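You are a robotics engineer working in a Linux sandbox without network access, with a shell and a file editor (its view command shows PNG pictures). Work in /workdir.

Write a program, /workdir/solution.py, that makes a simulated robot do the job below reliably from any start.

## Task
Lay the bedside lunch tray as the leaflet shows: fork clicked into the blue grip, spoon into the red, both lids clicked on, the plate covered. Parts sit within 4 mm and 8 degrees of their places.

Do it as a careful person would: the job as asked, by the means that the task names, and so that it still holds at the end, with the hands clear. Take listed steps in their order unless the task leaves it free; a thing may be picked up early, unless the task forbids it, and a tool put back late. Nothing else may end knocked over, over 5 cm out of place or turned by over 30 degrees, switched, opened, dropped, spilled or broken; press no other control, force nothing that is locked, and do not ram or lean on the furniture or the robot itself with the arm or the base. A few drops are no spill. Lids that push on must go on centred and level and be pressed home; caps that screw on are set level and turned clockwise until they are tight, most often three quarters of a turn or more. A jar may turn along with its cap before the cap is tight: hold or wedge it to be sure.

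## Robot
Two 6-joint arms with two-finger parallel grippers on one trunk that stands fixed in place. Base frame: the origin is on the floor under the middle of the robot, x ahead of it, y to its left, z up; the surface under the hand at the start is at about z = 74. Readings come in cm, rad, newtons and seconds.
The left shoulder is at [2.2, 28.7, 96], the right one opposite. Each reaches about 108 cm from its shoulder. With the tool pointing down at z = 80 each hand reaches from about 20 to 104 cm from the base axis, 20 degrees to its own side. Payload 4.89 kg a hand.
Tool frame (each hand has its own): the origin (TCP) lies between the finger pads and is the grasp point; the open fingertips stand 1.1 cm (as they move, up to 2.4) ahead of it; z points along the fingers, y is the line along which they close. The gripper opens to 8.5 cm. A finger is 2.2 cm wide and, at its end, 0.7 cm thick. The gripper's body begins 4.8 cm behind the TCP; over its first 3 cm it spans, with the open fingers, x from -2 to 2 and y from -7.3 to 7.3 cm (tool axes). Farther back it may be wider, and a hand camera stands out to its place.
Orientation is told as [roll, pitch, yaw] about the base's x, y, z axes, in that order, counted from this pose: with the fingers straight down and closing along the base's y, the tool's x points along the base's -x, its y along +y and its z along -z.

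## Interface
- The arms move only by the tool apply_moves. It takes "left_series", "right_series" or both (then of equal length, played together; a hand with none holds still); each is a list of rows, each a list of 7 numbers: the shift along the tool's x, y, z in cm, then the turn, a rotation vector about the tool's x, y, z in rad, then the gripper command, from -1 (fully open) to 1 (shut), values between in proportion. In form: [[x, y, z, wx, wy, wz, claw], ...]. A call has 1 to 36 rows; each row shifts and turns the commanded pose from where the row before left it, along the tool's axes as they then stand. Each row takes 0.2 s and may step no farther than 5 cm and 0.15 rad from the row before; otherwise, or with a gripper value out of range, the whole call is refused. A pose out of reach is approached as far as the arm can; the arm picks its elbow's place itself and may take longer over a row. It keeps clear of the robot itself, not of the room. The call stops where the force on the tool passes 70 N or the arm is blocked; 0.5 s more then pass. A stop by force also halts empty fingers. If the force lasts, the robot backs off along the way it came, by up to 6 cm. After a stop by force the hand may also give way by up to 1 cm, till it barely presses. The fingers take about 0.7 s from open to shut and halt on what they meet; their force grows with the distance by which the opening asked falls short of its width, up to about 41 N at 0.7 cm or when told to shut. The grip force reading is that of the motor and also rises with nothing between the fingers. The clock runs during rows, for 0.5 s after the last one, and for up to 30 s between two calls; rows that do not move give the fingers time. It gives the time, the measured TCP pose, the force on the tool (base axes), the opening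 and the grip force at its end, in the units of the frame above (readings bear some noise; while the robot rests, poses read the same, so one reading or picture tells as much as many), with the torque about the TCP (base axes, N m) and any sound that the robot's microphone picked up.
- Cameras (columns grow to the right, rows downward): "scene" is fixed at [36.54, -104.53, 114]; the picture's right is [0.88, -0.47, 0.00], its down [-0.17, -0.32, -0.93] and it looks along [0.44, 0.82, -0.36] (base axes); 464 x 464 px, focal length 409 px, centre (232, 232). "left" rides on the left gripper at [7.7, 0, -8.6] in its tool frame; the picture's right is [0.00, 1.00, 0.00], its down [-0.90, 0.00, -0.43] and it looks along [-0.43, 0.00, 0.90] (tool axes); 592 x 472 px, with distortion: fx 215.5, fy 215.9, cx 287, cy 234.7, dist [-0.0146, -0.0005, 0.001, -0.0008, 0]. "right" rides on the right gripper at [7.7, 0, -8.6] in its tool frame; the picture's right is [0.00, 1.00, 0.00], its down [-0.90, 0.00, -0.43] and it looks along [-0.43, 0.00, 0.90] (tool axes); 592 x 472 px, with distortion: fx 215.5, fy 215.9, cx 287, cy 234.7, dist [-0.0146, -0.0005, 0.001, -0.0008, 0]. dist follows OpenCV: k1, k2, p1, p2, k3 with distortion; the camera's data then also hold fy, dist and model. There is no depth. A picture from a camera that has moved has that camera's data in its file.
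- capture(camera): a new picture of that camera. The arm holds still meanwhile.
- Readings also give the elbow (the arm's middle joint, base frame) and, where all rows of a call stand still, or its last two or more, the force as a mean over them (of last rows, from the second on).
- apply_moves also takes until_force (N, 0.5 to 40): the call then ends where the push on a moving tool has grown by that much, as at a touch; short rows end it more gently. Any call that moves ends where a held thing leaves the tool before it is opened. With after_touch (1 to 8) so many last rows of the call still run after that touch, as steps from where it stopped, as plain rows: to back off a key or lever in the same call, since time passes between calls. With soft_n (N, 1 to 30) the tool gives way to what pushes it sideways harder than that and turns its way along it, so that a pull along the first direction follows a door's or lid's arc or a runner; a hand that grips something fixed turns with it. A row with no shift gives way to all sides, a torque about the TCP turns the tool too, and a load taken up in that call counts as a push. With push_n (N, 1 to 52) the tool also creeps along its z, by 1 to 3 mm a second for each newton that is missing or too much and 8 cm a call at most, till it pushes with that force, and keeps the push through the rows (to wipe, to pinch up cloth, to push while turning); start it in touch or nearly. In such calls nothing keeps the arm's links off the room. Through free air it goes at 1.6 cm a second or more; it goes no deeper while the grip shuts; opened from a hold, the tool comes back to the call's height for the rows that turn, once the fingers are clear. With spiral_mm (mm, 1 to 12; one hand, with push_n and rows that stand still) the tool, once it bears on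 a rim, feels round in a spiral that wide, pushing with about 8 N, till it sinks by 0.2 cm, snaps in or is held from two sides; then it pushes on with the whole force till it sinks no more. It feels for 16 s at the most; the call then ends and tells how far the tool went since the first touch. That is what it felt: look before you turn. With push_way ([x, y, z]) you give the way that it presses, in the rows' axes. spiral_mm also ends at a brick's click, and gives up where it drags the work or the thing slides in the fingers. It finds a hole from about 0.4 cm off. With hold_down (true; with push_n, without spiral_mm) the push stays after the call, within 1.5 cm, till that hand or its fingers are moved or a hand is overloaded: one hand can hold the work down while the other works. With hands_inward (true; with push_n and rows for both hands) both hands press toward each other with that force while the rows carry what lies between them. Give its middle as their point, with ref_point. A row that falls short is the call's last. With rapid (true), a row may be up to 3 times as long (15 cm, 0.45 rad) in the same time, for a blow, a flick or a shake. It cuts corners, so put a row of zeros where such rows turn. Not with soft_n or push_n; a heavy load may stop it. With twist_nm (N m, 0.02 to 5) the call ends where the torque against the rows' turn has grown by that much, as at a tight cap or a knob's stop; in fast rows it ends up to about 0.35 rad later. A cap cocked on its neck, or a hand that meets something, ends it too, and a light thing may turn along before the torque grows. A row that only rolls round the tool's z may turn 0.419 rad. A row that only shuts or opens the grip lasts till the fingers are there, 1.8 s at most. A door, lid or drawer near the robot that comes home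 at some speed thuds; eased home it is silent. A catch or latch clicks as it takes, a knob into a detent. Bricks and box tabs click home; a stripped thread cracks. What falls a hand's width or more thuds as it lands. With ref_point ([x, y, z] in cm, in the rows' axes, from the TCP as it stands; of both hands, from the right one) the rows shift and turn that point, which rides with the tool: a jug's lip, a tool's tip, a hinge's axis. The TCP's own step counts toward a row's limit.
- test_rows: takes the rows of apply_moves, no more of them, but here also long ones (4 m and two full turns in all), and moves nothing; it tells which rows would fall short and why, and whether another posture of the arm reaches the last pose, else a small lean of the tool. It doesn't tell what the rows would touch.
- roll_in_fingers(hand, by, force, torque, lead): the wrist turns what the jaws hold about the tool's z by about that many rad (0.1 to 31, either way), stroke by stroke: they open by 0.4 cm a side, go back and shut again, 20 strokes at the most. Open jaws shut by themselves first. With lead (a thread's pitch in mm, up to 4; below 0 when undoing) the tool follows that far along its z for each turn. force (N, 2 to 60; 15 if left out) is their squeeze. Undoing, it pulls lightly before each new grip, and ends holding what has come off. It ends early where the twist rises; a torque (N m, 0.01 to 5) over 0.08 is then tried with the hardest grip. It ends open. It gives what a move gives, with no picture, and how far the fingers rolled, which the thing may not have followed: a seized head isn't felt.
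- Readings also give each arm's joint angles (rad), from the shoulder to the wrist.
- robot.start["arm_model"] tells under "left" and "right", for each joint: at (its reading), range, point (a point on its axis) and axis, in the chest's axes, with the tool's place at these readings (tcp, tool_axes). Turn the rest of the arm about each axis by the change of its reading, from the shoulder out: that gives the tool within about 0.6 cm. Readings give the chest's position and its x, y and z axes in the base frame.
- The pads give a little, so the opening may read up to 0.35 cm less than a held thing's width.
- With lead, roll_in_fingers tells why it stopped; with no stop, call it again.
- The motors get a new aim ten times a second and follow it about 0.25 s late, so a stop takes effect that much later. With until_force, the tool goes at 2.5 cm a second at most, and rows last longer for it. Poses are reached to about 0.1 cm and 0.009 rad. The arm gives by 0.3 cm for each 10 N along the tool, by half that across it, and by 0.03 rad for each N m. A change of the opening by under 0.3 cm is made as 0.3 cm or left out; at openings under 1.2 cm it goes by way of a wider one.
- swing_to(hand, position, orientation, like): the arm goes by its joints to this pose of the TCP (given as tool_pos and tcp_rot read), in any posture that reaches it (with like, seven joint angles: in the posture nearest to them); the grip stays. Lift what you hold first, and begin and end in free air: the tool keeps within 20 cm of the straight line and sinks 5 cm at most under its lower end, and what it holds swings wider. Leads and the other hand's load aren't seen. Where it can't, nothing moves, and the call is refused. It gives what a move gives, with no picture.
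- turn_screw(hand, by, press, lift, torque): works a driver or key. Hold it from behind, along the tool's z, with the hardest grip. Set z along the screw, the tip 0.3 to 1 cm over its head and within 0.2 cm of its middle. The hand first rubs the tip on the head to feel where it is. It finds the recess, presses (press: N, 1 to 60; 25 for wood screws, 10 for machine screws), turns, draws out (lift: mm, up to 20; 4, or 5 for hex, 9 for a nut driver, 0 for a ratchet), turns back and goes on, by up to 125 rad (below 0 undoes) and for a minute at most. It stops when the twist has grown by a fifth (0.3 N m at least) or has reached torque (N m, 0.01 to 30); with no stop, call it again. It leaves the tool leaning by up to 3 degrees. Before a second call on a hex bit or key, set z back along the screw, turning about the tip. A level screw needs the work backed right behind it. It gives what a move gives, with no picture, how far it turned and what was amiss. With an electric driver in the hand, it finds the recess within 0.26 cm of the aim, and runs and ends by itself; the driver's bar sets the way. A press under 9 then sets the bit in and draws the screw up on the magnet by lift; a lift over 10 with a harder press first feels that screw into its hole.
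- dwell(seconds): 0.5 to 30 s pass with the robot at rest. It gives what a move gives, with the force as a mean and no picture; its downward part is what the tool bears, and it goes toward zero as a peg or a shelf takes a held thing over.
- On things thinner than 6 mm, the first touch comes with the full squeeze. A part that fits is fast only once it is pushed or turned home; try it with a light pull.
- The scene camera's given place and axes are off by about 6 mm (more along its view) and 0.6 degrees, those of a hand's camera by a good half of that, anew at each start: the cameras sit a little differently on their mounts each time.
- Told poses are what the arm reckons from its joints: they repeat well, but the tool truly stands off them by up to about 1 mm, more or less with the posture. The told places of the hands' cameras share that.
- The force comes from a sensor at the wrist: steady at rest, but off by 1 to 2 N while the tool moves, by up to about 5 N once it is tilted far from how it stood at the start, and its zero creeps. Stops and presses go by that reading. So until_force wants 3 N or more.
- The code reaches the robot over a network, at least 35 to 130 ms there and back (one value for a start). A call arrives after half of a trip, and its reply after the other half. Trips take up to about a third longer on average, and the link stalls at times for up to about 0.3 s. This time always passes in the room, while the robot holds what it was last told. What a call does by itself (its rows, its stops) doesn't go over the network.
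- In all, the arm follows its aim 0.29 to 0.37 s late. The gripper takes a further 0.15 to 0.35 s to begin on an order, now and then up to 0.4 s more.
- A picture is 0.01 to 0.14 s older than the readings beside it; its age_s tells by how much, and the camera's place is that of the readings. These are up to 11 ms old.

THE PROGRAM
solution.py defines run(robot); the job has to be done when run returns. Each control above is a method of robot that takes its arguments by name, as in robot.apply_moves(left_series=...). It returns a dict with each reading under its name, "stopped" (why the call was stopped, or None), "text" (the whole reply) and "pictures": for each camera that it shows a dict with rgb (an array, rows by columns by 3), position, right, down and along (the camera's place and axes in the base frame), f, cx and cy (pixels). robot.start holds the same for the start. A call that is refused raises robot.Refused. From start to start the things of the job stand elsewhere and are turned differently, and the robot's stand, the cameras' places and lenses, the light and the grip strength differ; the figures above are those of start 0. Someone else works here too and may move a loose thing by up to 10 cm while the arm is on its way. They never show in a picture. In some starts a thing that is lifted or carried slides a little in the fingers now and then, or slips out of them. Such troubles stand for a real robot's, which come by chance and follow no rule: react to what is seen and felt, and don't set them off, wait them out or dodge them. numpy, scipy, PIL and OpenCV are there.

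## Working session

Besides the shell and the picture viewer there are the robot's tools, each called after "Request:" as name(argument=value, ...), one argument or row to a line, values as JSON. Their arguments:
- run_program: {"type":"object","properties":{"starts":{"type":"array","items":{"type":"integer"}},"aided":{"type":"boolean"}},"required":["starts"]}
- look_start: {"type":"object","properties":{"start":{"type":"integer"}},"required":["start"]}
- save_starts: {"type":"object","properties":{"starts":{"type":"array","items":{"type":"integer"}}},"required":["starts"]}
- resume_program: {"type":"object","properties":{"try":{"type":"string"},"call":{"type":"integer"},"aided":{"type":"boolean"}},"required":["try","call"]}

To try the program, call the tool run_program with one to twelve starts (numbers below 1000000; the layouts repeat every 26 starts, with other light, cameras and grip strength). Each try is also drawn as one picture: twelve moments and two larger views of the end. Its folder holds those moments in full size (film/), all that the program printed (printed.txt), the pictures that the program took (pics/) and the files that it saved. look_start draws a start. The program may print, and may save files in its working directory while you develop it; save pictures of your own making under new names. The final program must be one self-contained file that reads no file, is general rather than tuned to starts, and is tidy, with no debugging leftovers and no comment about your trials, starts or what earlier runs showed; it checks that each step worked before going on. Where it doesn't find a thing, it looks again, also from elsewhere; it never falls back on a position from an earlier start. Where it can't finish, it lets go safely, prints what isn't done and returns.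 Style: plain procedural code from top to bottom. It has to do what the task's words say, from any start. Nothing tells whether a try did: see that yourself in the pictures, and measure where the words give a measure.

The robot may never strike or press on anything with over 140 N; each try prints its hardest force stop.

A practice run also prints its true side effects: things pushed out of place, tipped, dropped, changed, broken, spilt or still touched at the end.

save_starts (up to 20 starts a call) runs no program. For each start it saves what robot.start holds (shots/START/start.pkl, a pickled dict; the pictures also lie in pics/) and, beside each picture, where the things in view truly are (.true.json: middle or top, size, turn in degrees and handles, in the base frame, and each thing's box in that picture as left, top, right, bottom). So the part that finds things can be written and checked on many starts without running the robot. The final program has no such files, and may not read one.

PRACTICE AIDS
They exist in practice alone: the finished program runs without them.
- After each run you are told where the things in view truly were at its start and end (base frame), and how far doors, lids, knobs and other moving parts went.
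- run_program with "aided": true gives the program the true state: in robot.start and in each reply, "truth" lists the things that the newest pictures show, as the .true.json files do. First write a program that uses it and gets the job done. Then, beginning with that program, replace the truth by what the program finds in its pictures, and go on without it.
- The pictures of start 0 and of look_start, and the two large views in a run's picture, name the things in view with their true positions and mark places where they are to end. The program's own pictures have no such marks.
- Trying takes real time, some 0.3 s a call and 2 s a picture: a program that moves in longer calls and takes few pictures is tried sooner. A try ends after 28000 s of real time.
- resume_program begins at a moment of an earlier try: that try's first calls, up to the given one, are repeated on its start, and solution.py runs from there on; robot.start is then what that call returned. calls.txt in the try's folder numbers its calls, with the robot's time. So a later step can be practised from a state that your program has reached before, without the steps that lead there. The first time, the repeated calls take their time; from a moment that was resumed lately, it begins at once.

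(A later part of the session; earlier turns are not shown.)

Request:
run_program(
  starts=[0,1,2,3,4,5,6,7,8,9,10,11],
  aided=true,
)

```text
start 0: the program ran to its end; ended at 68 s after 31 calls; force stops 0; side effects: none; picture: runs/019_start0/film.png
truly, at the start (base frame, cm): bedside tray middle [73.7, -13.2, 75.5], turned -92.0 degrees; lipped plate middle [68.0, 17.0, 75.6], turned -90.0 degrees; pea soup bowl middle [94.9, -39.3, 76.3], turned -8.0 degrees; two-handled holder middle [80.7, -41.9, 76.5], turned -101.0 degrees; peach dessert pot middle [109.6, -44.4, 76.2], turned -67.0 degrees; tablet cup middle [89.3, 12.1, 75.5], turned 108.0 degrees; plate cover middle [93.8, 28.8, 76.8], turned 51.0 degrees; feeding beaker middle [85.6, -60.9, 78.6], turned 171.0 degrees; diet card middle [98.2, -3.3, 77.3], turned -111.0 degrees; weighted grip middle [71.8, 35.3, 79.0], turned 36.0 degrees; weighted grip middle [63.0, 31.4, 79.0], turned 16.0 degrees; short fork middle [60.7, -57.3, 75.8], turned 12.0 degrees; short spoon middle [65.6, -56.0, 75.5], turned 12.0 degrees; soup bowl lid middle [102.1, -57.3, 75.5], turned -160.0 degrees; spout lid middle [68.2, -39.2, 75.7], turned -118.0 degrees; cutlery rest middle [63.0, -56.1, 74.7], turned -78.0 degrees
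truly, at the end (base frame, cm): bedside tray middle [73.7, -13.2, 75.5], turned -92.0 degrees; lipped plate middle [68.0, 17.0, 75.6], turned -90.0 degrees; pea soup bowl middle [94.9, -39.3, 76.3], turned -8.0 degrees; two-handled holder middle [80.7, -41.9, 76.5], turned -101.0 degrees; peach dessert pot middle [109.6, -44.4, 76.2], turned -67.0 degrees; tablet cup middle [89.3, 12.1, 75.5], turned 108.0 degrees; plate cover middle [93.8, 28.8, 76.8], turned 51.0 degrees; feeding beaker middle [85.6, -60.9, 78.6], turned 171.0 degrees; diet card middle [98.2, -3.3, 77.3], turned -111.0 degrees; weighted grip middle [71.8, 35.3, 79.0], turned 36.0 degrees; weighted grip middle [63.0, 31.4, 79.0], turned 16.0 degrees; short fork middle [60.7, -57.3, 75.8], turned 12.0 degrees; short spoon middle [65.6, -56.0, 75.5], turned 12.0 degrees; soup bowl lid middle [102.1, -57.3, 75.5], turned -160.0 degrees; spout lid middle [68.2, -39.2, 75.7], turned -118.0 degrees; cutlery rest middle [63.0, -56.1, 74.7], turned -78.0 degrees
right [ 72.7 -15.   91.5] (array([24.91342366]), array([-52.49224666]))
[0.099, 0.518, 0.0, 1.611, 2.34, 1.286, -0.918] 0.07569779102039421
right [ 71.8 -18.5  88.8] (array([22.16647924]), array([117.10996674]))
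[0.122, 0.574, 0.0, 1.508, 2.121, 1.492, 2.044] 0.025399344910383845
right [ 72.7 -12.   89.7] (array([15.8834239]), array([-119.62402537]))
[0.188, 0.686, 0.0, 1.264, 1.857, 1.417, -2.089] 0.06982529359008509
left [ 72.7 -11.4  91.5] (array([12.9250044]), array([31.81795011]))
[0.461, 0.801, 0.0, 1.141, 2.234, 1.379, -0.553] 0.1380661695727799
left [71.8 -7.9 88.8] (array([10.12306396]), array([-136.94804811]))
[0.468, 0.86, 0.0, 1.009, 1.937, 1.511, 2.391] 0.08470110876739395
left [ 72.7 -14.4  89.7] (array([3.22071735]), array([101.48228318]))
[0.501, 1.07, 0.0, 0.565, 1.602, 1.401, -1.772] 0.0531220948292442

start 1: the program ran to its end; ended at 66 s after 32 calls; force stops 0; side effects: none; picture: runs/019_start1/film.png
truly, at the start (base frame, cm): bedside tray middle [66.4, 1.2, 75.5], turned -91.0 degrees; lipped plate middle [67.9, 33.8, 75.6], turned -92.0 degrees; pea soup bowl middle [88.3, -27.3, 76.3], turned -69.0 degrees; two-handled holder middle [70.5, -28.1, 76.5], turned 171.0 degrees; peach dessert pot middle [90.8, -6.2, 76.2], turned -179.0 degrees; tablet cup middle [90.8, -16.9, 75.5], turned -172.0 degrees; plate cover middle [97.9, 36.4, 76.8], turned -56.0 degrees; feeding beaker middle [58.7, -27.3, 78.6], turned 57.0 degrees; diet card middle [89.0, 4.3, 77.3], turned -102.0 degrees; weighted grip middle [61.0, 53.3, 79.0], turned -12.0 degrees; weighted grip middle [55.7, 54.3, 79.0], turned 73.0 degrees; short fork middle [57.2, -40.9, 75.8], turned -20.0 degrees; short spoon middle [62.0, -42.3, 75.5], turned -20.0 degrees; soup bowl lid middle [73.1, -48.7, 75.5], turned 92.0 degrees; spout lid middle [70.7, -39.2, 75.7], turned 95.0 degrees; cutlery rest middle [59.8, -41.0, 74.7], turned -110.0 degrees
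truly, at the end (base frame, cm): bedside tray middle [66.4, 1.2, 75.5], turned -91.0 degrees; lipped plate middle [67.9, 33.8, 75.6], turned -92.0 degrees; pea soup bowl middle [88.3, -27.3, 76.3], turned -69.0 degrees; two-handled holder middle [70.5, -28.1, 76.5], turned 171.0 degrees; peach dessert pot middle [90.8, -6.2, 76.2], turned -179.0 degrees; tablet cup middle [90.8, -16.9, 75.5], turned -172.0 degrees; plate cover middle [97.9, 36.4, 76.8], turned -56.0 degrees; feeding beaker middle [58.7, -27.3, 78.6], turned 57.0 degrees; diet card middle [89.0, 4.3, 77.3], turned -102.0 degrees; weighted grip middle [61.0, 53.3, 79.0], turned -12.0 degrees; weighted grip middle [55.7, 54.3, 79.0], turned 73.0 degrees; short fork middle [57.2, -40.9, 75.8], turned -20.0 degrees; short spoon middle [62.0, -42.3, 75.5], turned -20.0 degrees; soup bowl lid middle [73.1, -48.7, 75.5], turned 92.0 degrees; spout lid middle [70.7, -39.2, 75.7], turned 95.0 degrees; cutlery rest middle [59.8, -41.0, 74.7], turned -110.0 degrees
right [65.4 -0.6 91.5] (array([25.55262067]), array([-38.34828208]))
[0.346, 0.517, 0.0, 1.625, 2.407, 1.344, -0.675] 0.10150239571727422
right [64.5 -4.1 88.8] (array([22.70553404]), array([130.64207528]))
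[0.358, 0.562, 0.0, 1.536, 2.159, 1.503, 2.283] 0.06498091063666411
right [65.4  2.4 89.7] (array([15.87187318]), array([-107.00063274]))
[0.407, 0.693, 0.0, 1.26, 1.897, 1.407, -1.862] 0.08048979831096947
left [65.4  3.  91.5] (array([26.76980251]), array([40.41223937]))
[0.311, 0.492, 0.0, 1.674, 2.436, 1.333, -0.705] 0.055240495766080026
left [64.5  6.5 88.8] (array([23.92186718]), array([-128.66170445]))
[0.323, 0.541, 0.0, 1.567, 2.159, 1.497, 2.244] 0.09139848090457604
left [65.4 -0.  89.7] (array([17.13608295]), array([108.78885727]))
[0.377, 0.66, 0.0, 1.318, 1.918, 1.412, -1.899] 0.09682009257259236

start 2: the program ran to its end; ended at 64 s after 31 calls; force stops 0; side effects: none; picture: runs/019_start2/film.png
truly, at the start (base frame, cm): bedside tray middle [74.7, 3.5, 75.5], turned 91.0 degrees; lipped plate middle [63.9, 39.2, 75.6], turned -127.0 degrees; pea soup bowl middle [96.8, -11.1, 76.3], turned 84.0 degrees; two-handled holder middle [76.5, -25.0, 76.5], turned -86.0 degrees; peach dessert pot middle [76.9, -37.7, 76.2], turned 40.0 degrees; tablet cup middle [93.8, 2.4, 75.5], turned 91.0 degrees; plate cover middle [92.2, 40.4, 76.8], turned 140.0 degrees; feeding beaker middle [86.4, -22.1, 78.6], turned -84.0 degrees; diet card middle [96.0, 12.5, 77.3], turned -111.0 degrees; weighted grip middle [63.1, 58.2, 79.0], turned -19.0 degrees; weighted grip middle [82.7, 58.0, 79.0], turned -85.0 degrees; short fork middle [63.3, -38.2, 75.8], turned 0.0 degrees; short spoon middle [68.3, -37.9, 75.5], turned 0.0 degrees; soup bowl lid middle [90.9, -32.1, 75.5], turned 177.0 degrees; spout lid middle [65.5, -23.4, 75.7], turned -82.0 degrees; cutlery rest middle [65.8, -37.4, 74.7], turned -90.0 degrees
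truly, at the end (base frame, cm): bedside tray middle [74.7, 3.5, 75.5], turned 91.0 degrees; lipped plate middle [63.9, 39.2, 75.6], turned -127.0 degrees; pea soup bowl middle [96.8, -11.1, 76.3], turned 84.0 degrees; two-handled holder middle [76.5, -25.0, 76.5], turned -86.0 degrees; peach dessert pot middle [76.9, -37.7, 76.2], turned 40.0 degrees; tablet cup middle [93.8, 2.4, 75.5], turned 91.0 degrees; plate cover middle [92.2, 40.4, 76.8], turned 140.0 degrees; feeding beaker middle [86.4, -22.1, 78.6], turned -84.0 degrees; diet card middle [96.0, 12.5, 77.3], turned -111.0 degrees; weighted grip middle [63.1, 58.2, 79.0], turned -19.0 degrees; weighted grip middle [82.7, 58.0, 79.0], turned -85.0 degrees; short fork middle [63.3, -38.2, 75.8], turned 0.0 degrees; short spoon middle [68.3, -37.9, 75.5], turned 0.0 degrees; soup bowl lid middle [90.9, -32.1, 75.5], turned 177.0 degrees; spout lid middle [65.5, -23.4, 75.7], turned -82.0 degrees; cutlery rest middle [65.8, -37.4, 74.7], turned -90.0 degrees
right [73.7  1.7 91.5] (array([17.35926681]), array([-38.87713944]))
[0.339, 0.693, 0.0, 1.33, 2.292, 1.344, -0.682] 0.11389447638354672
right [72.8 -1.8 88.8] (array([14.52784034]), array([130.05662576]))
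[0.347, 0.749, 0.0, 1.208, 2.007, 1.503, 2.267] 0.07487366233483411
right [73.7  4.7 89.7] (array([7.78166006]), array([-107.83387897]))
[0.391, 0.901, 0.0, 0.883, 1.735, 1.403, -1.88] 0.0478732043199242
left [73.7  5.3 91.5] (array([20.54845921]), array([44.32303152]))
[0.243, 0.618, 0.0, 1.454, 2.321, 1.323, -0.773] 0.04649014264282969
left [72.8  8.8 88.8] (array([17.72754267]), array([-124.82466659]))
[0.257, 0.675, 0.0, 1.339, 2.059, 1.496, 2.18] 0.08579042644481544
left [73.7  2.3 89.7] (array([11.14274225]), array([112.61979103]))
[0.311, 0.805, 0.0, 1.059, 1.794, 1.412, -1.965] 0.1344454278702678

start 3: the program ran to its end; ended at 65 s after 31 calls; force stops 0; side effects: none; picture: runs/019_start3/film.png
truly, at the start (base frame, cm): bedside tray middle [72.0, -9.6, 75.5], turned -94.0 degrees; lipped plate middle [68.9, 25.4, 75.6], turned 88.0 degrees; pea soup bowl middle [106.0, -41.1, 76.3], turned 47.0 degrees; two-handled holder middle [73.1, -54.2, 76.5], turned 163.0 degrees; peach dessert pot middle [92.6, -22.6, 76.2], turned 108.0 degrees; tablet cup middle [92.5, -13.1, 75.5], turned 70.0 degrees; plate cover middle [94.4, 25.8, 76.8], turned -61.0 degrees; feeding beaker middle [84.8, -62.7, 78.6], turned 69.0 degrees; diet card middle [99.1, -3.4, 77.3], turned -78.0 degrees; weighted grip middle [73.0, 45.6, 79.0], turned 6.0 degrees; weighted grip middle [80.6, 46.6, 79.0], turned -173.0 degrees; short fork middle [61.5, -39.6, 75.8], turned -16.0 degrees; short spoon middle [66.4, -40.7, 75.5], turned -16.0 degrees; soup bowl lid middle [90.2, -45.0, 75.5], turned 27.0 degrees; spout lid middle [77.8, -38.4, 75.7], turned -33.0 degrees; cutlery rest middle [64.1, -39.6, 74.7], turned -106.0 degrees
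truly, at the end (base frame, cm): bedside tray middle [72.0, -9.6, 75.5], turned -94.0 degrees; lipped plate middle [68.9, 25.4, 75.6], turned 88.0 degrees; pea soup bowl middle [106.0, -41.1, 76.3], turned 47.0 degrees; two-handled holder middle [73.1, -54.2, 76.5], turned 163.0 degrees; peach dessert pot middle [92.6, -22.6, 76.2], turned 108.0 degrees; tablet cup middle [92.5, -13.1, 75.5], turned 70.0 degrees; plate cover middle [94.4, 25.8, 76.8], turned -61.0 degrees; feeding beaker middle [84.8, -62.7, 78.6], turned 69.0 degrees; weighted grip middle [73.0, 45.6, 79.0], turned 6.0 degrees; weighted grip middle [80.6, 46.6, 79.0], turned -173.0 degrees; short fork middle [61.5, -39.6, 75.8], turned -16.0 degrees; short spoon middle [66.4, -40.7, 75.5], turned -16.0 degrees; soup bowl lid middle [90.2, -45.0, 75.5], turned 27.0 degrees; spout lid middle [77.8, -38.4, 75.7], turned -33.0 degrees; cutlery rest middle [64.1, -39.6, 74.7], turned -106.0 degrees
right [ 71.  -11.4  91.5] (array([25.32252839]), array([-49.03076638]))
[0.162, 0.515, 0.0, 1.62, 2.36, 1.304, -0.853] 0.08610210789254086
right [ 70.1 -14.9  88.8] (array([22.53116904]), array([120.39601161]))
[0.178, 0.565, 0.0, 1.527, 2.135, 1.492, 2.1] 0.07932489853960498
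right [71.  -8.4 89.7] (array([16.08206131]), array([-116.53961768]))
[0.243, 0.684, 0.0, 1.269, 1.871, 1.417, -2.033] 0.14517726056105915
left [71.  -7.8 91.5] (array([16.38430779]), array([33.7093979]))
[0.428, 0.716, 0.0, 1.293, 2.3, 1.367, -0.588] 0.06792040335383141
left [70.1 -4.3 88.8] (array([13.56597944]), array([-135.10018561]))
[0.438, 0.773, 0.0, 1.169, 2.004, 1.513, 2.36] 0.03221744650233805
left [ 71.  -10.8  89.7] (array([6.6847714]), array([103.13394172]))
[0.473, 0.939, 0.0, 0.813, 1.712, 1.398, -1.799] 0.07291706436345616

start 4: the program ran to its end; ended at 67 s after 31 calls; force stops 0; side effects: none; picture: runs/019_start4/film.png
truly, at the start (base frame, cm): bedside tray middle [68.9, -9.8, 75.5], turned -89.0 degrees; lipped plate middle [62.9, 25.5, 75.6], turned -178.0 degrees; pea soup bowl middle [82.5, -38.9, 76.3], turned 11.0 degrees; two-handled holder middle [73.0, -60.8, 76.5], turned -28.0 degrees; peach dessert pot middle [89.7, -5.6, 76.2], turned -9.0 degrees; tablet cup middle [92.9, -23.0, 75.5], turned 144.0 degrees; plate cover middle [84.4, 21.9, 76.8], turned -89.0 degrees; feeding beaker middle [83.0, -50.9, 78.6], turned -8.0 degrees; diet card middle [89.8, 6.8, 77.3], turned -107.0 degrees; weighted grip middle [53.9, 13.5, 79.0], turned -177.0 degrees; weighted grip middle [83.8, 36.4, 79.0], turned -33.0 degrees; short fork middle [55.3, -53.4, 75.8], turned 3.0 degrees; short spoon middle [60.3, -52.9, 75.5], turned 3.0 degrees; soup bowl lid middle [104.1, -43.5, 75.5], turned -136.0 degrees; spout lid middle [67.9, -44.7, 75.7], turned 66.0 degrees; cutlery rest middle [57.8, -52.6, 74.7], turned -87.0 degrees
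truly, at the end (base frame, cm): bedside tray middle [68.9, -9.8, 75.5], turned -89.0 degrees; lipped plate middle [62.9, 25.5, 75.6], turned -178.0 degrees; pea soup bowl middle [82.5, -38.9, 76.3], turned 11.0 degrees; two-handled holder middle [73.0, -60.8, 76.5], turned -28.0 degrees; peach dessert pot middle [89.7, -5.6, 76.2], turned -9.0 degrees; tablet cup middle [92.9, -23.0, 75.5], turned 144.0 degrees; plate cover middle [84.4, 21.9, 76.8], turned -89.0 degrees; feeding beaker middle [83.0, -50.9, 78.6], turned -8.0 degrees; diet card middle [89.8, 6.8, 77.3], turned -107.0 degrees; weighted grip middle [53.9, 13.5, 79.0], turned -177.0 degrees; short fork middle [55.3, -53.4, 75.8], turned 3.0 degrees; short spoon middle [60.3, -52.9, 75.5], turned 3.0 degrees; soup bowl lid middle [104.1, -43.5, 75.5], turned -136.0 degrees; spout lid middle [67.9, -44.7, 75.7], turned 66.0 degrees; cutlery rest middle [57.8, -52.6, 74.7], turned -87.0 degrees
right [ 67.9 -11.6  91.5] (array([28.2324643]), array([-48.75364111]))
[0.164, 0.456, 0.0, 1.719, 2.402, 1.299, -0.852] 0.03400265306089151
right [ 67.  -15.1  88.8] (array([25.43259238]), array([120.71063656]))
[0.187, 0.506, 0.0, 1.621, 2.168, 1.499, 2.11] 0.051955284955598154
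right [67.9 -8.6 89.7] (array([18.93062848]), array([-116.09447602]))
[0.25, 0.614, 0.0, 1.389, 1.929, 1.415, -2.023] 0.09896381014082045
left [67.9 -8.  91.5] (array([18.75430823]), array([32.52836843]))
[0.45, 0.665, 0.0, 1.384, 2.339, 1.377, -0.565] 0.07117026449267465
left [67.  -4.5 88.8] (array([15.93819032]), array([-136.27175711]))
[0.456, 0.716, 0.0, 1.269, 2.044, 1.508, 2.375] 0.08895002489476092
left [ 67.9 -11.   89.7] (array([9.0158357]), array([101.97497299]))
[0.494, 0.866, 0.0, 0.953, 1.785, 1.405, -1.78] 0.03709851107002658

start 5: the program ran to its end; ended at 67 s after 32 calls; force stops 0; side effects: none; picture: runs/019_start5/film.png
truly, at the start (base frame, cm): bedside tray middle [79.5, -10.0, 75.5], turned -90.0 degrees; lipped plate middle [72.6, 24.3, 75.6], turned -81.0 degrees; pea soup bowl middle [94.8, -36.5, 76.3], turned -9.0 degrees; two-handled holder middle [81.4, -39.7, 76.5], turned -84.0 degrees; peach dessert pot middle [99.0, -11.7, 76.2], turned -83.0 degrees; tablet cup middle [86.3, 16.2, 75.5], turned -80.0 degrees; plate cover middle [95.1, 32.0, 76.8], turned -9.0 degrees; feeding beaker middle [102.6, -50.9, 78.6], turned 154.0 degrees; diet card middle [100.0, 11.3, 77.3], turned -93.0 degrees; weighted grip middle [75.4, 38.2, 79.0], turned -52.0 degrees; weighted grip middle [65.5, 41.0, 79.0], turned 132.0 degrees; short fork middle [67.7, -52.9, 75.8], turned -23.0 degrees; short spoon middle [72.5, -54.5, 75.5], turned -23.0 degrees; soup bowl lid middle [92.3, -48.9, 75.5], turned -80.0 degrees; spout lid middle [67.8, -37.6, 75.7], turned -90.0 degrees; cutlery rest middle [70.3, -53.1, 74.7], turned -113.0 degrees
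truly, at the end (base frame, cm): bedside tray middle [79.5, -10.0, 75.5], turned -90.0 degrees; lipped plate middle [72.6, 24.3, 75.6], turned -81.0 degrees; pea soup bowl middle [94.8, -36.5, 76.3], turned -9.0 degrees; two-handled holder middle [81.4, -39.7, 76.5], turned -84.0 degrees; peach dessert pot middle [99.0, -11.7, 76.2], turned -83.0 degrees; tablet cup middle [86.3, 16.2, 75.5], turned -80.0 degrees; plate cover middle [95.1, 32.0, 76.8], turned -9.0 degrees; feeding beaker middle [102.6, -50.9, 78.6], turned 154.0 degrees; weighted grip middle [75.4, 38.2, 79.0], turned -52.0 degrees; weighted grip middle [65.5, 41.0, 79.0], turned 132.0 degrees; short fork middle [67.7, -52.9, 75.8], turned -23.0 degrees; short spoon middle [72.5, -54.5, 75.5], turned -23.0 degrees; soup bowl lid middle [92.3, -48.9, 75.5], turned -80.0 degrees; spout lid middle [67.8, -37.6, 75.7], turned -90.0 degrees; cutlery rest middle [70.3, -53.1, 74.7], turned -113.0 degrees
right [ 78.5 -11.8  91.5] (array([18.52452066]), array([-50.33417869]))
[0.138, 0.658, 0.0, 1.377, 2.255, 1.3, -0.881] 0.055973805436172926
right [ 77.6 -15.3  88.8] (array([15.76158089]), array([119.050097]))
[0.157, 0.714, 0.0, 1.267, 2.025, 1.496, 2.084] 0.06095287598321204
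right [78.5 -8.8 89.7] (array([9.46359248]), array([-118.11406269]))
[0.213, 0.848, 0.0, 0.972, 1.737, 1.417, -2.059] 0.02688485248396675
left [78.5 -8.2 91.5] (array([9.9897301]), array([35.65172926]))
[0.394, 0.876, 0.0, 0.997, 2.152, 1.358, -0.623] 0.10109376497965807
left [77.6 -4.7 88.8] (array([7.17540104]), array([-133.16089607]))
[0.401, 0.946, 0.0, 0.846, 1.852, 1.506, 2.325] 0.08765314623353529
left [ 78.5 -11.2  89.7] (array([0.38712481]), array([105.11687003]))
[0.44, 1.236, 0.0, 0.232, 1.429, 1.407, -1.829] 0.06483820476099107

start 6: the program ran to its end; ended at 64 s after 31 calls; force stops 0; side effects: none; picture: runs/019_start6/film.png
truly, at the start (base frame, cm): bedside tray middle [72.8, -5.3, 75.5], turned -89.0 degrees; lipped plate middle [67.1, 29.0, 75.6], turned -167.0 degrees; pea soup bowl middle [95.8, -30.5, 76.3], turned -57.0 degrees; two-handled holder middle [75.3, -35.7, 76.5], turned -84.0 degrees; peach dessert pot middle [94.1, -7.5, 76.2], turned 121.0 degrees; tablet cup middle [92.5, -16.0, 75.5], turned 65.0 degrees; plate cover middle [91.2, 27.0, 76.8], turned -100.0 degrees; feeding beaker middle [102.7, -42.5, 78.6], turned 68.0 degrees; diet card middle [98.2, 2.5, 77.3], turned -89.0 degrees; weighted grip middle [68.2, 47.5, 79.0], turned -54.0 degrees; weighted grip middle [73.7, 43.1, 79.0], turned -3.0 degrees; short fork middle [60.4, -46.0, 75.8], turned -18.0 degrees; short spoon middle [65.2, -47.3, 75.5], turned -18.0 degrees; soup bowl lid middle [86.3, -46.6, 75.5], turned -105.0 degrees; spout lid middle [62.4, -31.8, 75.7], turned 179.0 degrees; cutlery rest middle [63.0, -46.1, 74.7], turned -108.0 degrees
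truly, at the end (base frame, cm): bedside tray middle [72.8, -5.3, 75.5], turned -89.0 degrees; lipped plate middle [67.1, 29.0, 75.6], turned -167.0 degrees; pea soup bowl middle [95.8, -30.5, 76.3], turned -57.0 degrees; two-handled holder middle [75.3, -35.7, 76.5], turned -84.0 degrees; peach dessert pot middle [94.1, -7.5, 76.2], turned 121.0 degrees; tablet cup middle [92.5, -16.0, 75.5], turned 65.0 degrees; plate cover middle [91.2, 27.0, 76.8], turned -100.0 degrees; feeding beaker middle [102.7, -42.5, 78.6], turned 68.0 degrees; diet card middle [98.2, 2.5, 77.3], turned -89.0 degrees; weighted grip middle [68.2, 47.5, 79.0], turned -54.0 degrees; weighted grip middle [73.7, 43.1, 79.0], turned -3.0 degrees; short fork middle [60.4, -46.0, 75.8], turned -18.0 degrees; short spoon middle [65.2, -47.3, 75.5], turned -18.0 degrees; soup bowl lid middle [86.3, -46.6, 75.5], turned -105.0 degrees; spout lid middle [62.4, -31.8, 75.7], turned 179.0 degrees; cutlery rest middle [63.0, -46.1, 74.7], turned -108.0 degrees
right [71.8 -7.1 91.5] (array([22.98343307]), array([-45.44800128]))
[0.223, 0.567, 0.0, 1.538, 2.342, 1.314, -0.796] 0.07379831303564865
right [ 70.9 -10.6  88.8] (array([20.16487781]), array([123.77678254]))
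[0.239, 0.62, 0.0, 1.433, 2.098, 1.497, 2.155] 0.048254795862077704
right [71.8 -4.1 89.7] (array([13.59647781]), array([-113.49750544]))
[0.295, 0.744, 0.0, 1.168, 1.841, 1.408, -1.977] 0.10888115313632911
left [71.8 -3.5 91.5] (array([18.04653413]), array([37.01844403]))
[0.37, 0.679, 0.0, 1.354, 2.306, 1.351, -0.649] 0.05595943398051156
left [70.9 -0.  88.8] (array([15.21487136]), array([-131.87169762]))
[0.38, 0.731, 0.0, 1.241, 2.032, 1.506, 2.3] 0.08320880894841119
left [71.8 -6.5 89.7] (array([8.40737156]), array([106.1119981]))
[0.421, 0.881, 0.0, 0.918, 1.756, 1.405, -1.854] 0.10448001239104725

start 7: the program ran to its end; ended at 66 s after 32 calls; force stops 0; side effects: none; picture: runs/019_start7/film.png
truly, at the start (base frame, cm): bedside tray middle [69.3, -16.1, 75.5], turned -89.0 degrees; lipped plate middle [59.0, 15.1, 75.6], turned 98.0 degrees; pea soup bowl middle [97.7, -47.2, 76.3], turned 61.0 degrees; two-handled holder middle [71.8, -44.8, 76.5], turned -93.0 degrees; peach dessert pot middle [80.4, -42.1, 76.2], turned -170.0 degrees; tablet cup middle [92.4, -11.9, 75.5], turned 158.0 degrees; plate cover middle [89.4, 18.7, 76.8], turned -84.0 degrees; feeding beaker middle [77.5, -60.4, 78.6], turned -162.0 degrees; diet card middle [88.5, -2.3, 77.3], turned -68.0 degrees; weighted grip middle [71.7, 39.9, 79.0], turned 123.0 degrees; weighted grip middle [80.2, 34.5, 79.0], turned -138.0 degrees; short fork middle [56.8, -58.2, 75.8], turned -9.0 degrees; short spoon middle [61.8, -58.7, 75.5], turned -9.0 degrees; soup bowl lid middle [95.7, -60.7, 75.5], turned 26.0 degrees; spout lid middle [63.5, -42.8, 75.7], turned -102.0 degrees; cutlery rest middle [59.4, -57.8, 74.7], turned -99.0 degrees
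truly, at the end (base frame, cm): bedside tray middle [69.3, -16.1, 75.5], turned -89.0 degrees; lipped plate middle [59.0, 15.1, 75.6], turned 98.0 degrees; pea soup bowl middle [97.7, -47.2, 76.3], turned 61.0 degrees; two-handled holder middle [71.8, -44.8, 76.5], turned -93.0 degrees; peach dessert pot middle [80.4, -42.1, 76.2], turned -170.0 degrees; tablet cup middle [92.4, -11.9, 75.5], turned 158.0 degrees; plate cover middle [89.4, 18.7, 76.8], turned -84.0 degrees; feeding beaker middle [77.5, -60.4, 78.6], turned -162.0 degrees; diet card middle [88.5, -2.3, 77.3], turned -68.0 degrees; weighted grip middle [71.7, 39.9, 79.0], turned 123.0 degrees; weighted grip middle [80.2, 34.5, 79.0], turned -138.0 degrees; short fork middle [56.8, -58.2, 75.8], turned -9.0 degrees; short spoon middle [61.8, -58.7, 75.5], turned -9.0 degrees; soup bowl lid middle [95.7, -60.7, 75.5], turned 26.0 degrees; spout lid middle [63.5, -42.8, 75.7], turned -102.0 degrees; cutlery rest middle [59.4, -57.8, 74.7], turned -99.0 degrees
right [ 68.3 -17.9  91.5] (array([29.81741438]), array([-54.89019589]))
[0.061, 0.417, 0.0, 1.766, 2.377, 1.285, -0.96] 0.05156989508102365
right [ 67.4 -21.4  88.8] (array([27.09966377]), array([114.95840615]))
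[0.084, 0.468, 0.0, 1.682, 2.187, 1.487, 2.009] 0.0473134336918233
right [ 68.3 -14.9  89.7] (array([20.8530829]), array([-121.33762214]))
[0.159, 0.567, 0.0, 1.464, 1.939, 1.426, -2.117] 0.12344028233405095
left [ 68.3 -14.3  91.5] (array([14.54535335]), array([28.42364069]))
[0.525, 0.764, 0.0, 1.213, 2.283, 1.398, -0.494] 0.08995384027130505
left [ 67.4 -10.8  88.8] (array([11.76823765]), array([-140.31203403]))
[0.525, 0.817, 0.0, 1.087, 1.969, 1.51, 2.45] 0.0715574181247636
left [ 68.3 -17.3  89.7] (array([4.79611581]), array([98.28807473]))
[0.557, 1.009, 0.0, 0.686, 1.667, 1.4, -1.716] 0.07512374303365253

start 8: the program ran to its end; ended at 67 s after 33 calls; force stops 0; side effects: none; picture: runs/019_start8/film.png
truly, at the start (base frame, cm): bedside tray middle [68.8, -10.2, 75.5], turned -92.0 degrees; lipped plate middle [61.6, 22.6, 75.6], turned -92.0 degrees; pea soup bowl middle [94.4, -38.4, 76.3], turned -30.0 degrees; two-handled holder middle [79.6, -44.3, 76.5], turned 112.0 degrees; peach dessert pot middle [90.1, -19.7, 76.2], turned 89.0 degrees; tablet cup middle [93.1, -4.7, 75.5], turned -50.0 degrees; plate cover middle [90.7, 28.4, 76.8], turned 129.0 degrees; feeding beaker middle [68.7, -54.7, 78.6], turned -33.0 degrees; diet card middle [88.3, 9.4, 77.3], turned -74.0 degrees; weighted grip middle [57.2, 35.9, 79.0], turned -113.0 degrees; weighted grip middle [72.5, 42.2, 79.0], turned 162.0 degrees; short fork middle [54.7, -48.3, 75.8], turned -2.0 degrees; short spoon middle [59.7, -48.2, 75.5], turned -2.0 degrees; soup bowl lid middle [95.5, -55.3, 75.5], turned 50.0 degrees; spout lid middle [64.5, -36.0, 75.7], turned -88.0 degrees; cutlery rest middle [57.2, -47.6, 74.7], turned -92.0 degrees
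truly, at the end (base frame, cm): bedside tray middle [68.8, -10.2, 75.5], turned -92.0 degrees; lipped plate middle [61.6, 22.6, 75.6], turned -92.0 degrees; pea soup bowl middle [94.4, -38.4, 76.3], turned -30.0 degrees; two-handled holder middle [79.6, -44.3, 76.5], turned 112.0 degrees; peach dessert pot middle [90.1, -19.7, 76.2], turned 89.0 degrees; tablet cup middle [93.1, -4.7, 75.5], turned -50.0 degrees; plate cover middle [90.7, 28.4, 76.8], turned 129.0 degrees; feeding beaker middle [68.7, -54.7, 78.6], turned -33.0 degrees; diet card middle [88.3, 9.4, 77.3], turned -74.0 degrees; weighted grip middle [57.2, 35.9, 79.0], turned -113.0 degrees; weighted grip middle [72.5, 42.2, 79.0], turned 162.0 degrees; short fork middle [54.7, -48.3, 75.8], turned -2.0 degrees; short spoon middle [59.7, -48.2, 75.5], turned -2.0 degrees; soup bowl lid middle [95.5, -55.3, 75.5], turned 50.0 degrees; spout lid middle [64.5, -36.0, 75.7], turned -88.0 degrees; cutlery rest middle [57.2, -47.6, 74.7], turned -92.0 degrees
right [ 67.8 -12.   91.5] (array([28.43953074]), array([-49.11968632]))
[0.157, 0.452, 0.0, 1.721, 2.393, 1.299, -0.866] 0.07858502119858504
right [ 66.9 -15.5  88.8] (array([25.64320278]), array([120.36754146]))
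[0.182, 0.497, 0.0, 1.639, 2.189, 1.499, 2.11] 0.04565516093412236
right [67.8 -9.  89.7] (array([19.15366786]), array([-116.40142804]))
[0.244, 0.607, 0.0, 1.4, 1.925, 1.417, -2.032] 0.08559847152783985
left [67.8 -8.4 91.5] (array([18.57312567]), array([32.21992656]))
[0.457, 0.668, 0.0, 1.381, 2.34, 1.377, -0.565] 0.13496409438553042
left [66.9 -4.9 88.8] (array([15.75920087]), array([-136.57418728]))
[0.461, 0.719, 0.0, 1.264, 2.047, 1.508, 2.386] 0.057625385924015594
left [ 67.8 -11.4  89.7] (array([8.83169978]), array([101.69696421]))
[0.497, 0.869, 0.0, 0.948, 1.784, 1.401, -1.773] 0.09050820643404307

start 9: the program ran to its end; ended at 65 s after 31 calls; force stops 0; side effects: none; picture: runs/019_start9/film.png
truly, at the start (base frame, cm): bedside tray middle [65.2, -0.6, 75.5], turned -89.0 degrees; lipped plate middle [56.1, 35.2, 75.6], turned 12.0 degrees; pea soup bowl middle [77.9, -26.9, 76.3], turned -91.0 degrees; two-handled holder middle [87.2, -47.3, 76.5], turned -47.0 degrees; peach dessert pot middle [92.5, -21.9, 76.2], turned -68.0 degrees; tablet cup middle [55.2, -27.2, 75.5], turned 107.0 degrees; plate cover middle [82.4, 40.7, 76.8], turned -167.0 degrees; feeding beaker middle [91.1, -31.4, 78.6], turned 34.0 degrees; diet card middle [86.0, 4.9, 77.3], turned -110.0 degrees; weighted grip middle [53.5, 52.1, 79.0], turned 31.0 degrees; weighted grip middle [64.6, 49.2, 79.0], turned -155.0 degrees; short fork middle [56.2, -42.2, 75.8], turned 7.0 degrees; short spoon middle [61.1, -41.4, 75.5], turned 7.0 degrees; soup bowl lid middle [73.2, -41.4, 75.5], turned -163.0 degrees; spout lid middle [45.2, -19.9, 75.7], turned 69.0 degrees; cutlery rest middle [58.6, -41.2, 74.7], turned -83.0 degrees
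truly, at the end (base frame, cm): bedside tray middle [65.2, -0.6, 75.5], turned -89.0 degrees; lipped plate middle [56.1, 35.2, 75.6], turned 12.0 degrees; pea soup bowl middle [77.9, -26.9, 76.3], turned -91.0 degrees; two-handled holder middle [87.2, -47.3, 76.5], turned -47.0 degrees; peach dessert pot middle [92.5, -21.9, 76.2], turned -68.0 degrees; tablet cup middle [55.2, -27.2, 75.5], turned 107.0 degrees; plate cover middle [82.4, 40.7, 76.8], turned -167.0 degrees; feeding beaker middle [91.1, -31.4, 78.6], turned 34.0 degrees; diet card middle [86.0, 4.9, 77.3], turned -110.0 degrees; weighted grip middle [53.5, 52.1, 79.0], turned 31.0 degrees; weighted grip middle [64.6, 49.2, 79.0], turned -155.0 degrees; short fork middle [56.2, -42.2, 75.8], turned 7.0 degrees; short spoon middle [61.1, -41.4, 75.5], turned 7.0 degrees; soup bowl lid middle [73.2, -41.4, 75.5], turned -163.0 degrees; spout lid middle [45.2, -19.9, 75.7], turned 69.0 degrees; cutlery rest middle [58.6, -41.2, 74.7], turned -83.0 degrees
right [64.2 -2.4 91.5] (array([27.47509041]), array([-39.55079001]))
[0.325, 0.48, 0.0, 1.689, 2.431, 1.337, -0.691] 0.0485457335256312
right [63.3 -5.9 88.8] (array([24.62468546]), array([129.50029305]))
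[0.34, 0.522, 0.0, 1.599, 2.18, 1.51, 2.264] 0.06224718134941791
right [64.2  0.6 89.7] (array([17.80664437]), array([-107.98159917]))
[0.387, 0.642, 0.0, 1.347, 1.937, 1.401, -1.887] 0.046050972919654876
left [64.2  1.2 91.5] (array([26.85217578]), array([38.49595958]))
[0.344, 0.49, 0.0, 1.674, 2.44, 1.346, -0.672] 0.05221564632800489
left [63.3  4.7 88.8] (array([24.00260807]), array([-130.51223539]))
[0.358, 0.539, 0.0, 1.571, 2.161, 1.51, 2.281] 0.06922793714457116
left [64.2 -1.8 89.7] (array([17.16112969]), array([107.06970259]))
[0.403, 0.66, 0.0, 1.318, 1.923, 1.4, -1.873] 0.05470930948255046

start 10: the program ran to its end; ended at 65 s after 31 calls; force stops 0; side effects: none; picture: runs/019_start10/film.png
truly, at the start (base frame, cm): bedside tray middle [77.6, -9.7, 75.5], turned -87.0 degrees; lipped plate middle [72.9, 21.5, 75.6], turned -91.0 degrees; pea soup bowl middle [105.0, -37.2, 76.3], turned 127.0 degrees; two-handled holder middle [82.5, -43.9, 76.5], turned -78.0 degrees; peach dessert pot middle [82.0, -55.7, 76.2], turned -155.0 degrees; tablet cup middle [96.8, -16.4, 75.5], turned 88.0 degrees; plate cover middle [93.1, 31.1, 76.8], turned -4.0 degrees; feeding beaker middle [91.5, -58.8, 78.6], turned -87.0 degrees; diet card middle [97.7, 2.7, 77.3], turned -98.0 degrees; weighted grip middle [71.6, 44.7, 79.0], turned -85.0 degrees; weighted grip middle [65.6, 34.3, 79.0], turned -58.0 degrees; short fork middle [67.3, -50.9, 75.8], turned 6.0 degrees; short spoon middle [72.2, -50.1, 75.5], turned 6.0 degrees; soup bowl lid middle [93.5, -49.8, 75.5], turned -90.0 degrees; spout lid middle [67.6, -36.0, 75.7], turned -148.0 degrees; cutlery rest middle [69.7, -49.9, 74.7], turned -84.0 degrees
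truly, at the end (base frame, cm): bedside tray middle [77.6, -9.7, 75.5], turned -87.0 degrees; lipped plate middle [72.9, 21.5, 75.6], turned -91.0 degrees; pea soup bowl middle [105.0, -37.2, 76.3], turned 127.0 degrees; two-handled holder middle [82.5, -43.9, 76.5], turned -78.0 degrees; peach dessert pot middle [82.0, -55.7, 76.2], turned -155.0 degrees; tablet cup middle [96.8, -16.4, 75.5], turned 88.0 degrees; plate cover middle [93.1, 31.1, 76.8], turned -4.0 degrees; feeding beaker middle [91.5, -58.8, 78.6], turned -87.0 degrees; weighted grip middle [71.6, 44.7, 79.0], turned -85.0 degrees; weighted grip middle [65.6, 34.3, 79.0], turned -58.0 degrees; short fork middle [67.3, -50.9, 75.8], turned 6.0 degrees; short spoon middle [72.2, -50.1, 75.5], turned 6.0 degrees; soup bowl lid middle [93.5, -49.8, 75.5], turned -90.0 degrees; spout lid middle [67.6, -36.0, 75.7], turned -148.0 degrees; cutlery rest middle [69.7, -49.9, 74.7], turned -84.0 degrees
right [ 76.6 -11.5  91.5] (array([20.18394175]), array([-49.85722213]))
[0.145, 0.625, 0.0, 1.436, 2.281, 1.299, -0.874] 0.11639863304564067
right [ 75.7 -15.   88.8] (array([17.41202126]), array([119.52839564]))
[0.164, 0.677, 0.0, 1.333, 2.053, 1.496, 2.086] 0.0807231464548761
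right [76.6 -8.5 89.7] (array([11.06969141]), array([-117.59315351]))
[0.223, 0.803, 0.0, 1.056, 1.78, 1.419, -2.049] 0.031745655263212665
left [76.6 -7.9 91.5] (array([11.73203691]), array([35.33247713]))
[0.4, 0.831, 0.0, 1.086, 2.199, 1.36, -0.613] 0.08779157107942595
left [75.7 -4.4 88.8] (array([8.91558888]), array([-133.4831597]))
[0.407, 0.892, 0.0, 0.946, 1.899, 1.506, 2.325] 0.02216043348426483
left [ 76.6 -10.9  89.7] (array([2.10668287]), array([104.77099348]))
[0.445, 1.126, 0.0, 0.452, 1.532, 1.401, -1.822] 0.04579042983899005

start 11: the program ran to its end; ended at 65 s after 31 calls; force stops 0; side effects: none; picture: runs/019_start11/film.png
truly, at the start (base frame, cm): bedside tray middle [75.7, 0.4, 75.5], turned -90.0 degrees; lipped plate middle [65.5, 34.6, 75.6], turned 106.0 degrees; pea soup bowl middle [86.8, -33.0, 76.3], turned -89.0 degrees; two-handled holder middle [77.1, -30.3, 76.5], turned -97.0 degrees; peach dessert pot middle [97.4, -22.3, 76.2], turned 21.0 degrees; tablet cup middle [97.7, -5.9, 75.5], turned 68.0 degrees; plate cover middle [93.1, 37.8, 76.8], turned 59.0 degrees; feeding beaker middle [76.9, -43.6, 78.6], turned -51.0 degrees; diet card middle [95.4, 8.7, 77.3], turned -76.0 degrees; weighted grip middle [70.9, 49.0, 79.0], turned 38.0 degrees; weighted grip middle [67.1, 54.6, 79.0], turned -165.0 degrees; short fork middle [62.6, -41.0, 75.8], turned -23.0 degrees; short spoon middle [67.3, -42.7, 75.5], turned -23.0 degrees; soup bowl lid middle [102.0, -43.5, 75.5], turned -6.0 degrees; spout lid middle [63.5, -27.6, 75.7], turned 176.0 degrees; cutlery rest middle [65.2, -41.3, 74.7], turned -113.0 degrees
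truly, at the end (base frame, cm): bedside tray middle [75.7, 0.4, 75.5], turned -90.0 degrees; lipped plate middle [65.5, 34.6, 75.6], turned 106.0 degrees; pea soup bowl middle [86.8, -33.0, 76.3], turned -89.0 degrees; two-handled holder middle [77.1, -30.3, 76.5], turned -97.0 degrees; peach dessert pot middle [97.4, -22.3, 76.2], turned 21.0 degrees; tablet cup middle [97.7, -5.9, 75.5], turned 68.0 degrees; plate cover middle [93.1, 37.8, 76.8], turned 59.0 degrees; feeding beaker middle [76.9, -43.6, 78.6], turned -51.0 degrees; diet card middle [95.4, 8.7, 77.3], turned -76.0 degrees; weighted grip middle [70.9, 49.0, 79.0], turned 38.0 degrees; weighted grip middle [67.1, 54.6, 79.0], turned -165.0 degrees; short fork middle [62.6, -41.0, 75.8], turned -23.0 degrees; short spoon middle [67.3, -42.7, 75.5], turned -23.0 degrees; soup bowl lid middle [102.0, -43.5, 75.5], turned -6.0 degrees; spout lid middle [63.5, -27.6, 75.7], turned 176.0 degrees; cutlery rest middle [65.2, -41.3, 74.7], turned -113.0 degrees
right [74.7 -1.4 91.5] (array([17.96616376]), array([-41.4641007]))
[0.291, 0.677, 0.0, 1.353, 2.288, 1.332, -0.728] 0.07267199643749168
right [73.8 -4.9 88.8] (array([15.13783446]), array([127.55314258]))
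[0.305, 0.735, 0.0, 1.234, 2.016, 1.503, 2.227] 0.06125435864920804
right [74.7  1.6 89.7] (array([8.47299768]), array([-110.16049568]))
[0.351, 0.874, 0.0, 0.929, 1.751, 1.405, -1.92] 0.07222010702395303
left [74.7  2.2 91.5] (array([18.32571698]), array([42.07799258]))
[0.283, 0.67, 0.0, 1.365, 2.288, 1.333, -0.733] 0.08235956744963914
left [73.8  5.7 88.8] (array([15.49868063]), array([-126.96322449]))
[0.295, 0.723, 0.0, 1.257, 2.033, 1.501, 2.215] 0.020930581388360972
left [74.7 -0.8 89.7] (array([8.85242316]), array([110.70082351]))
[0.342, 0.873, 0.0, 0.93, 1.737, 1.408, -1.937] 0.0570783436895629
```

```bash
cd /workdir; ls runs | tail -14; df -h /workdir | tail -1
```

```text
017_start12
018_start12
019_start0
019_start1
019_start10
019_start11
019_start2
019_start3
019_start4
019_start5
019_start6
019_start7
019_start8
019_start9
/dev/vda        252G  2.1G   80G   3% /
```

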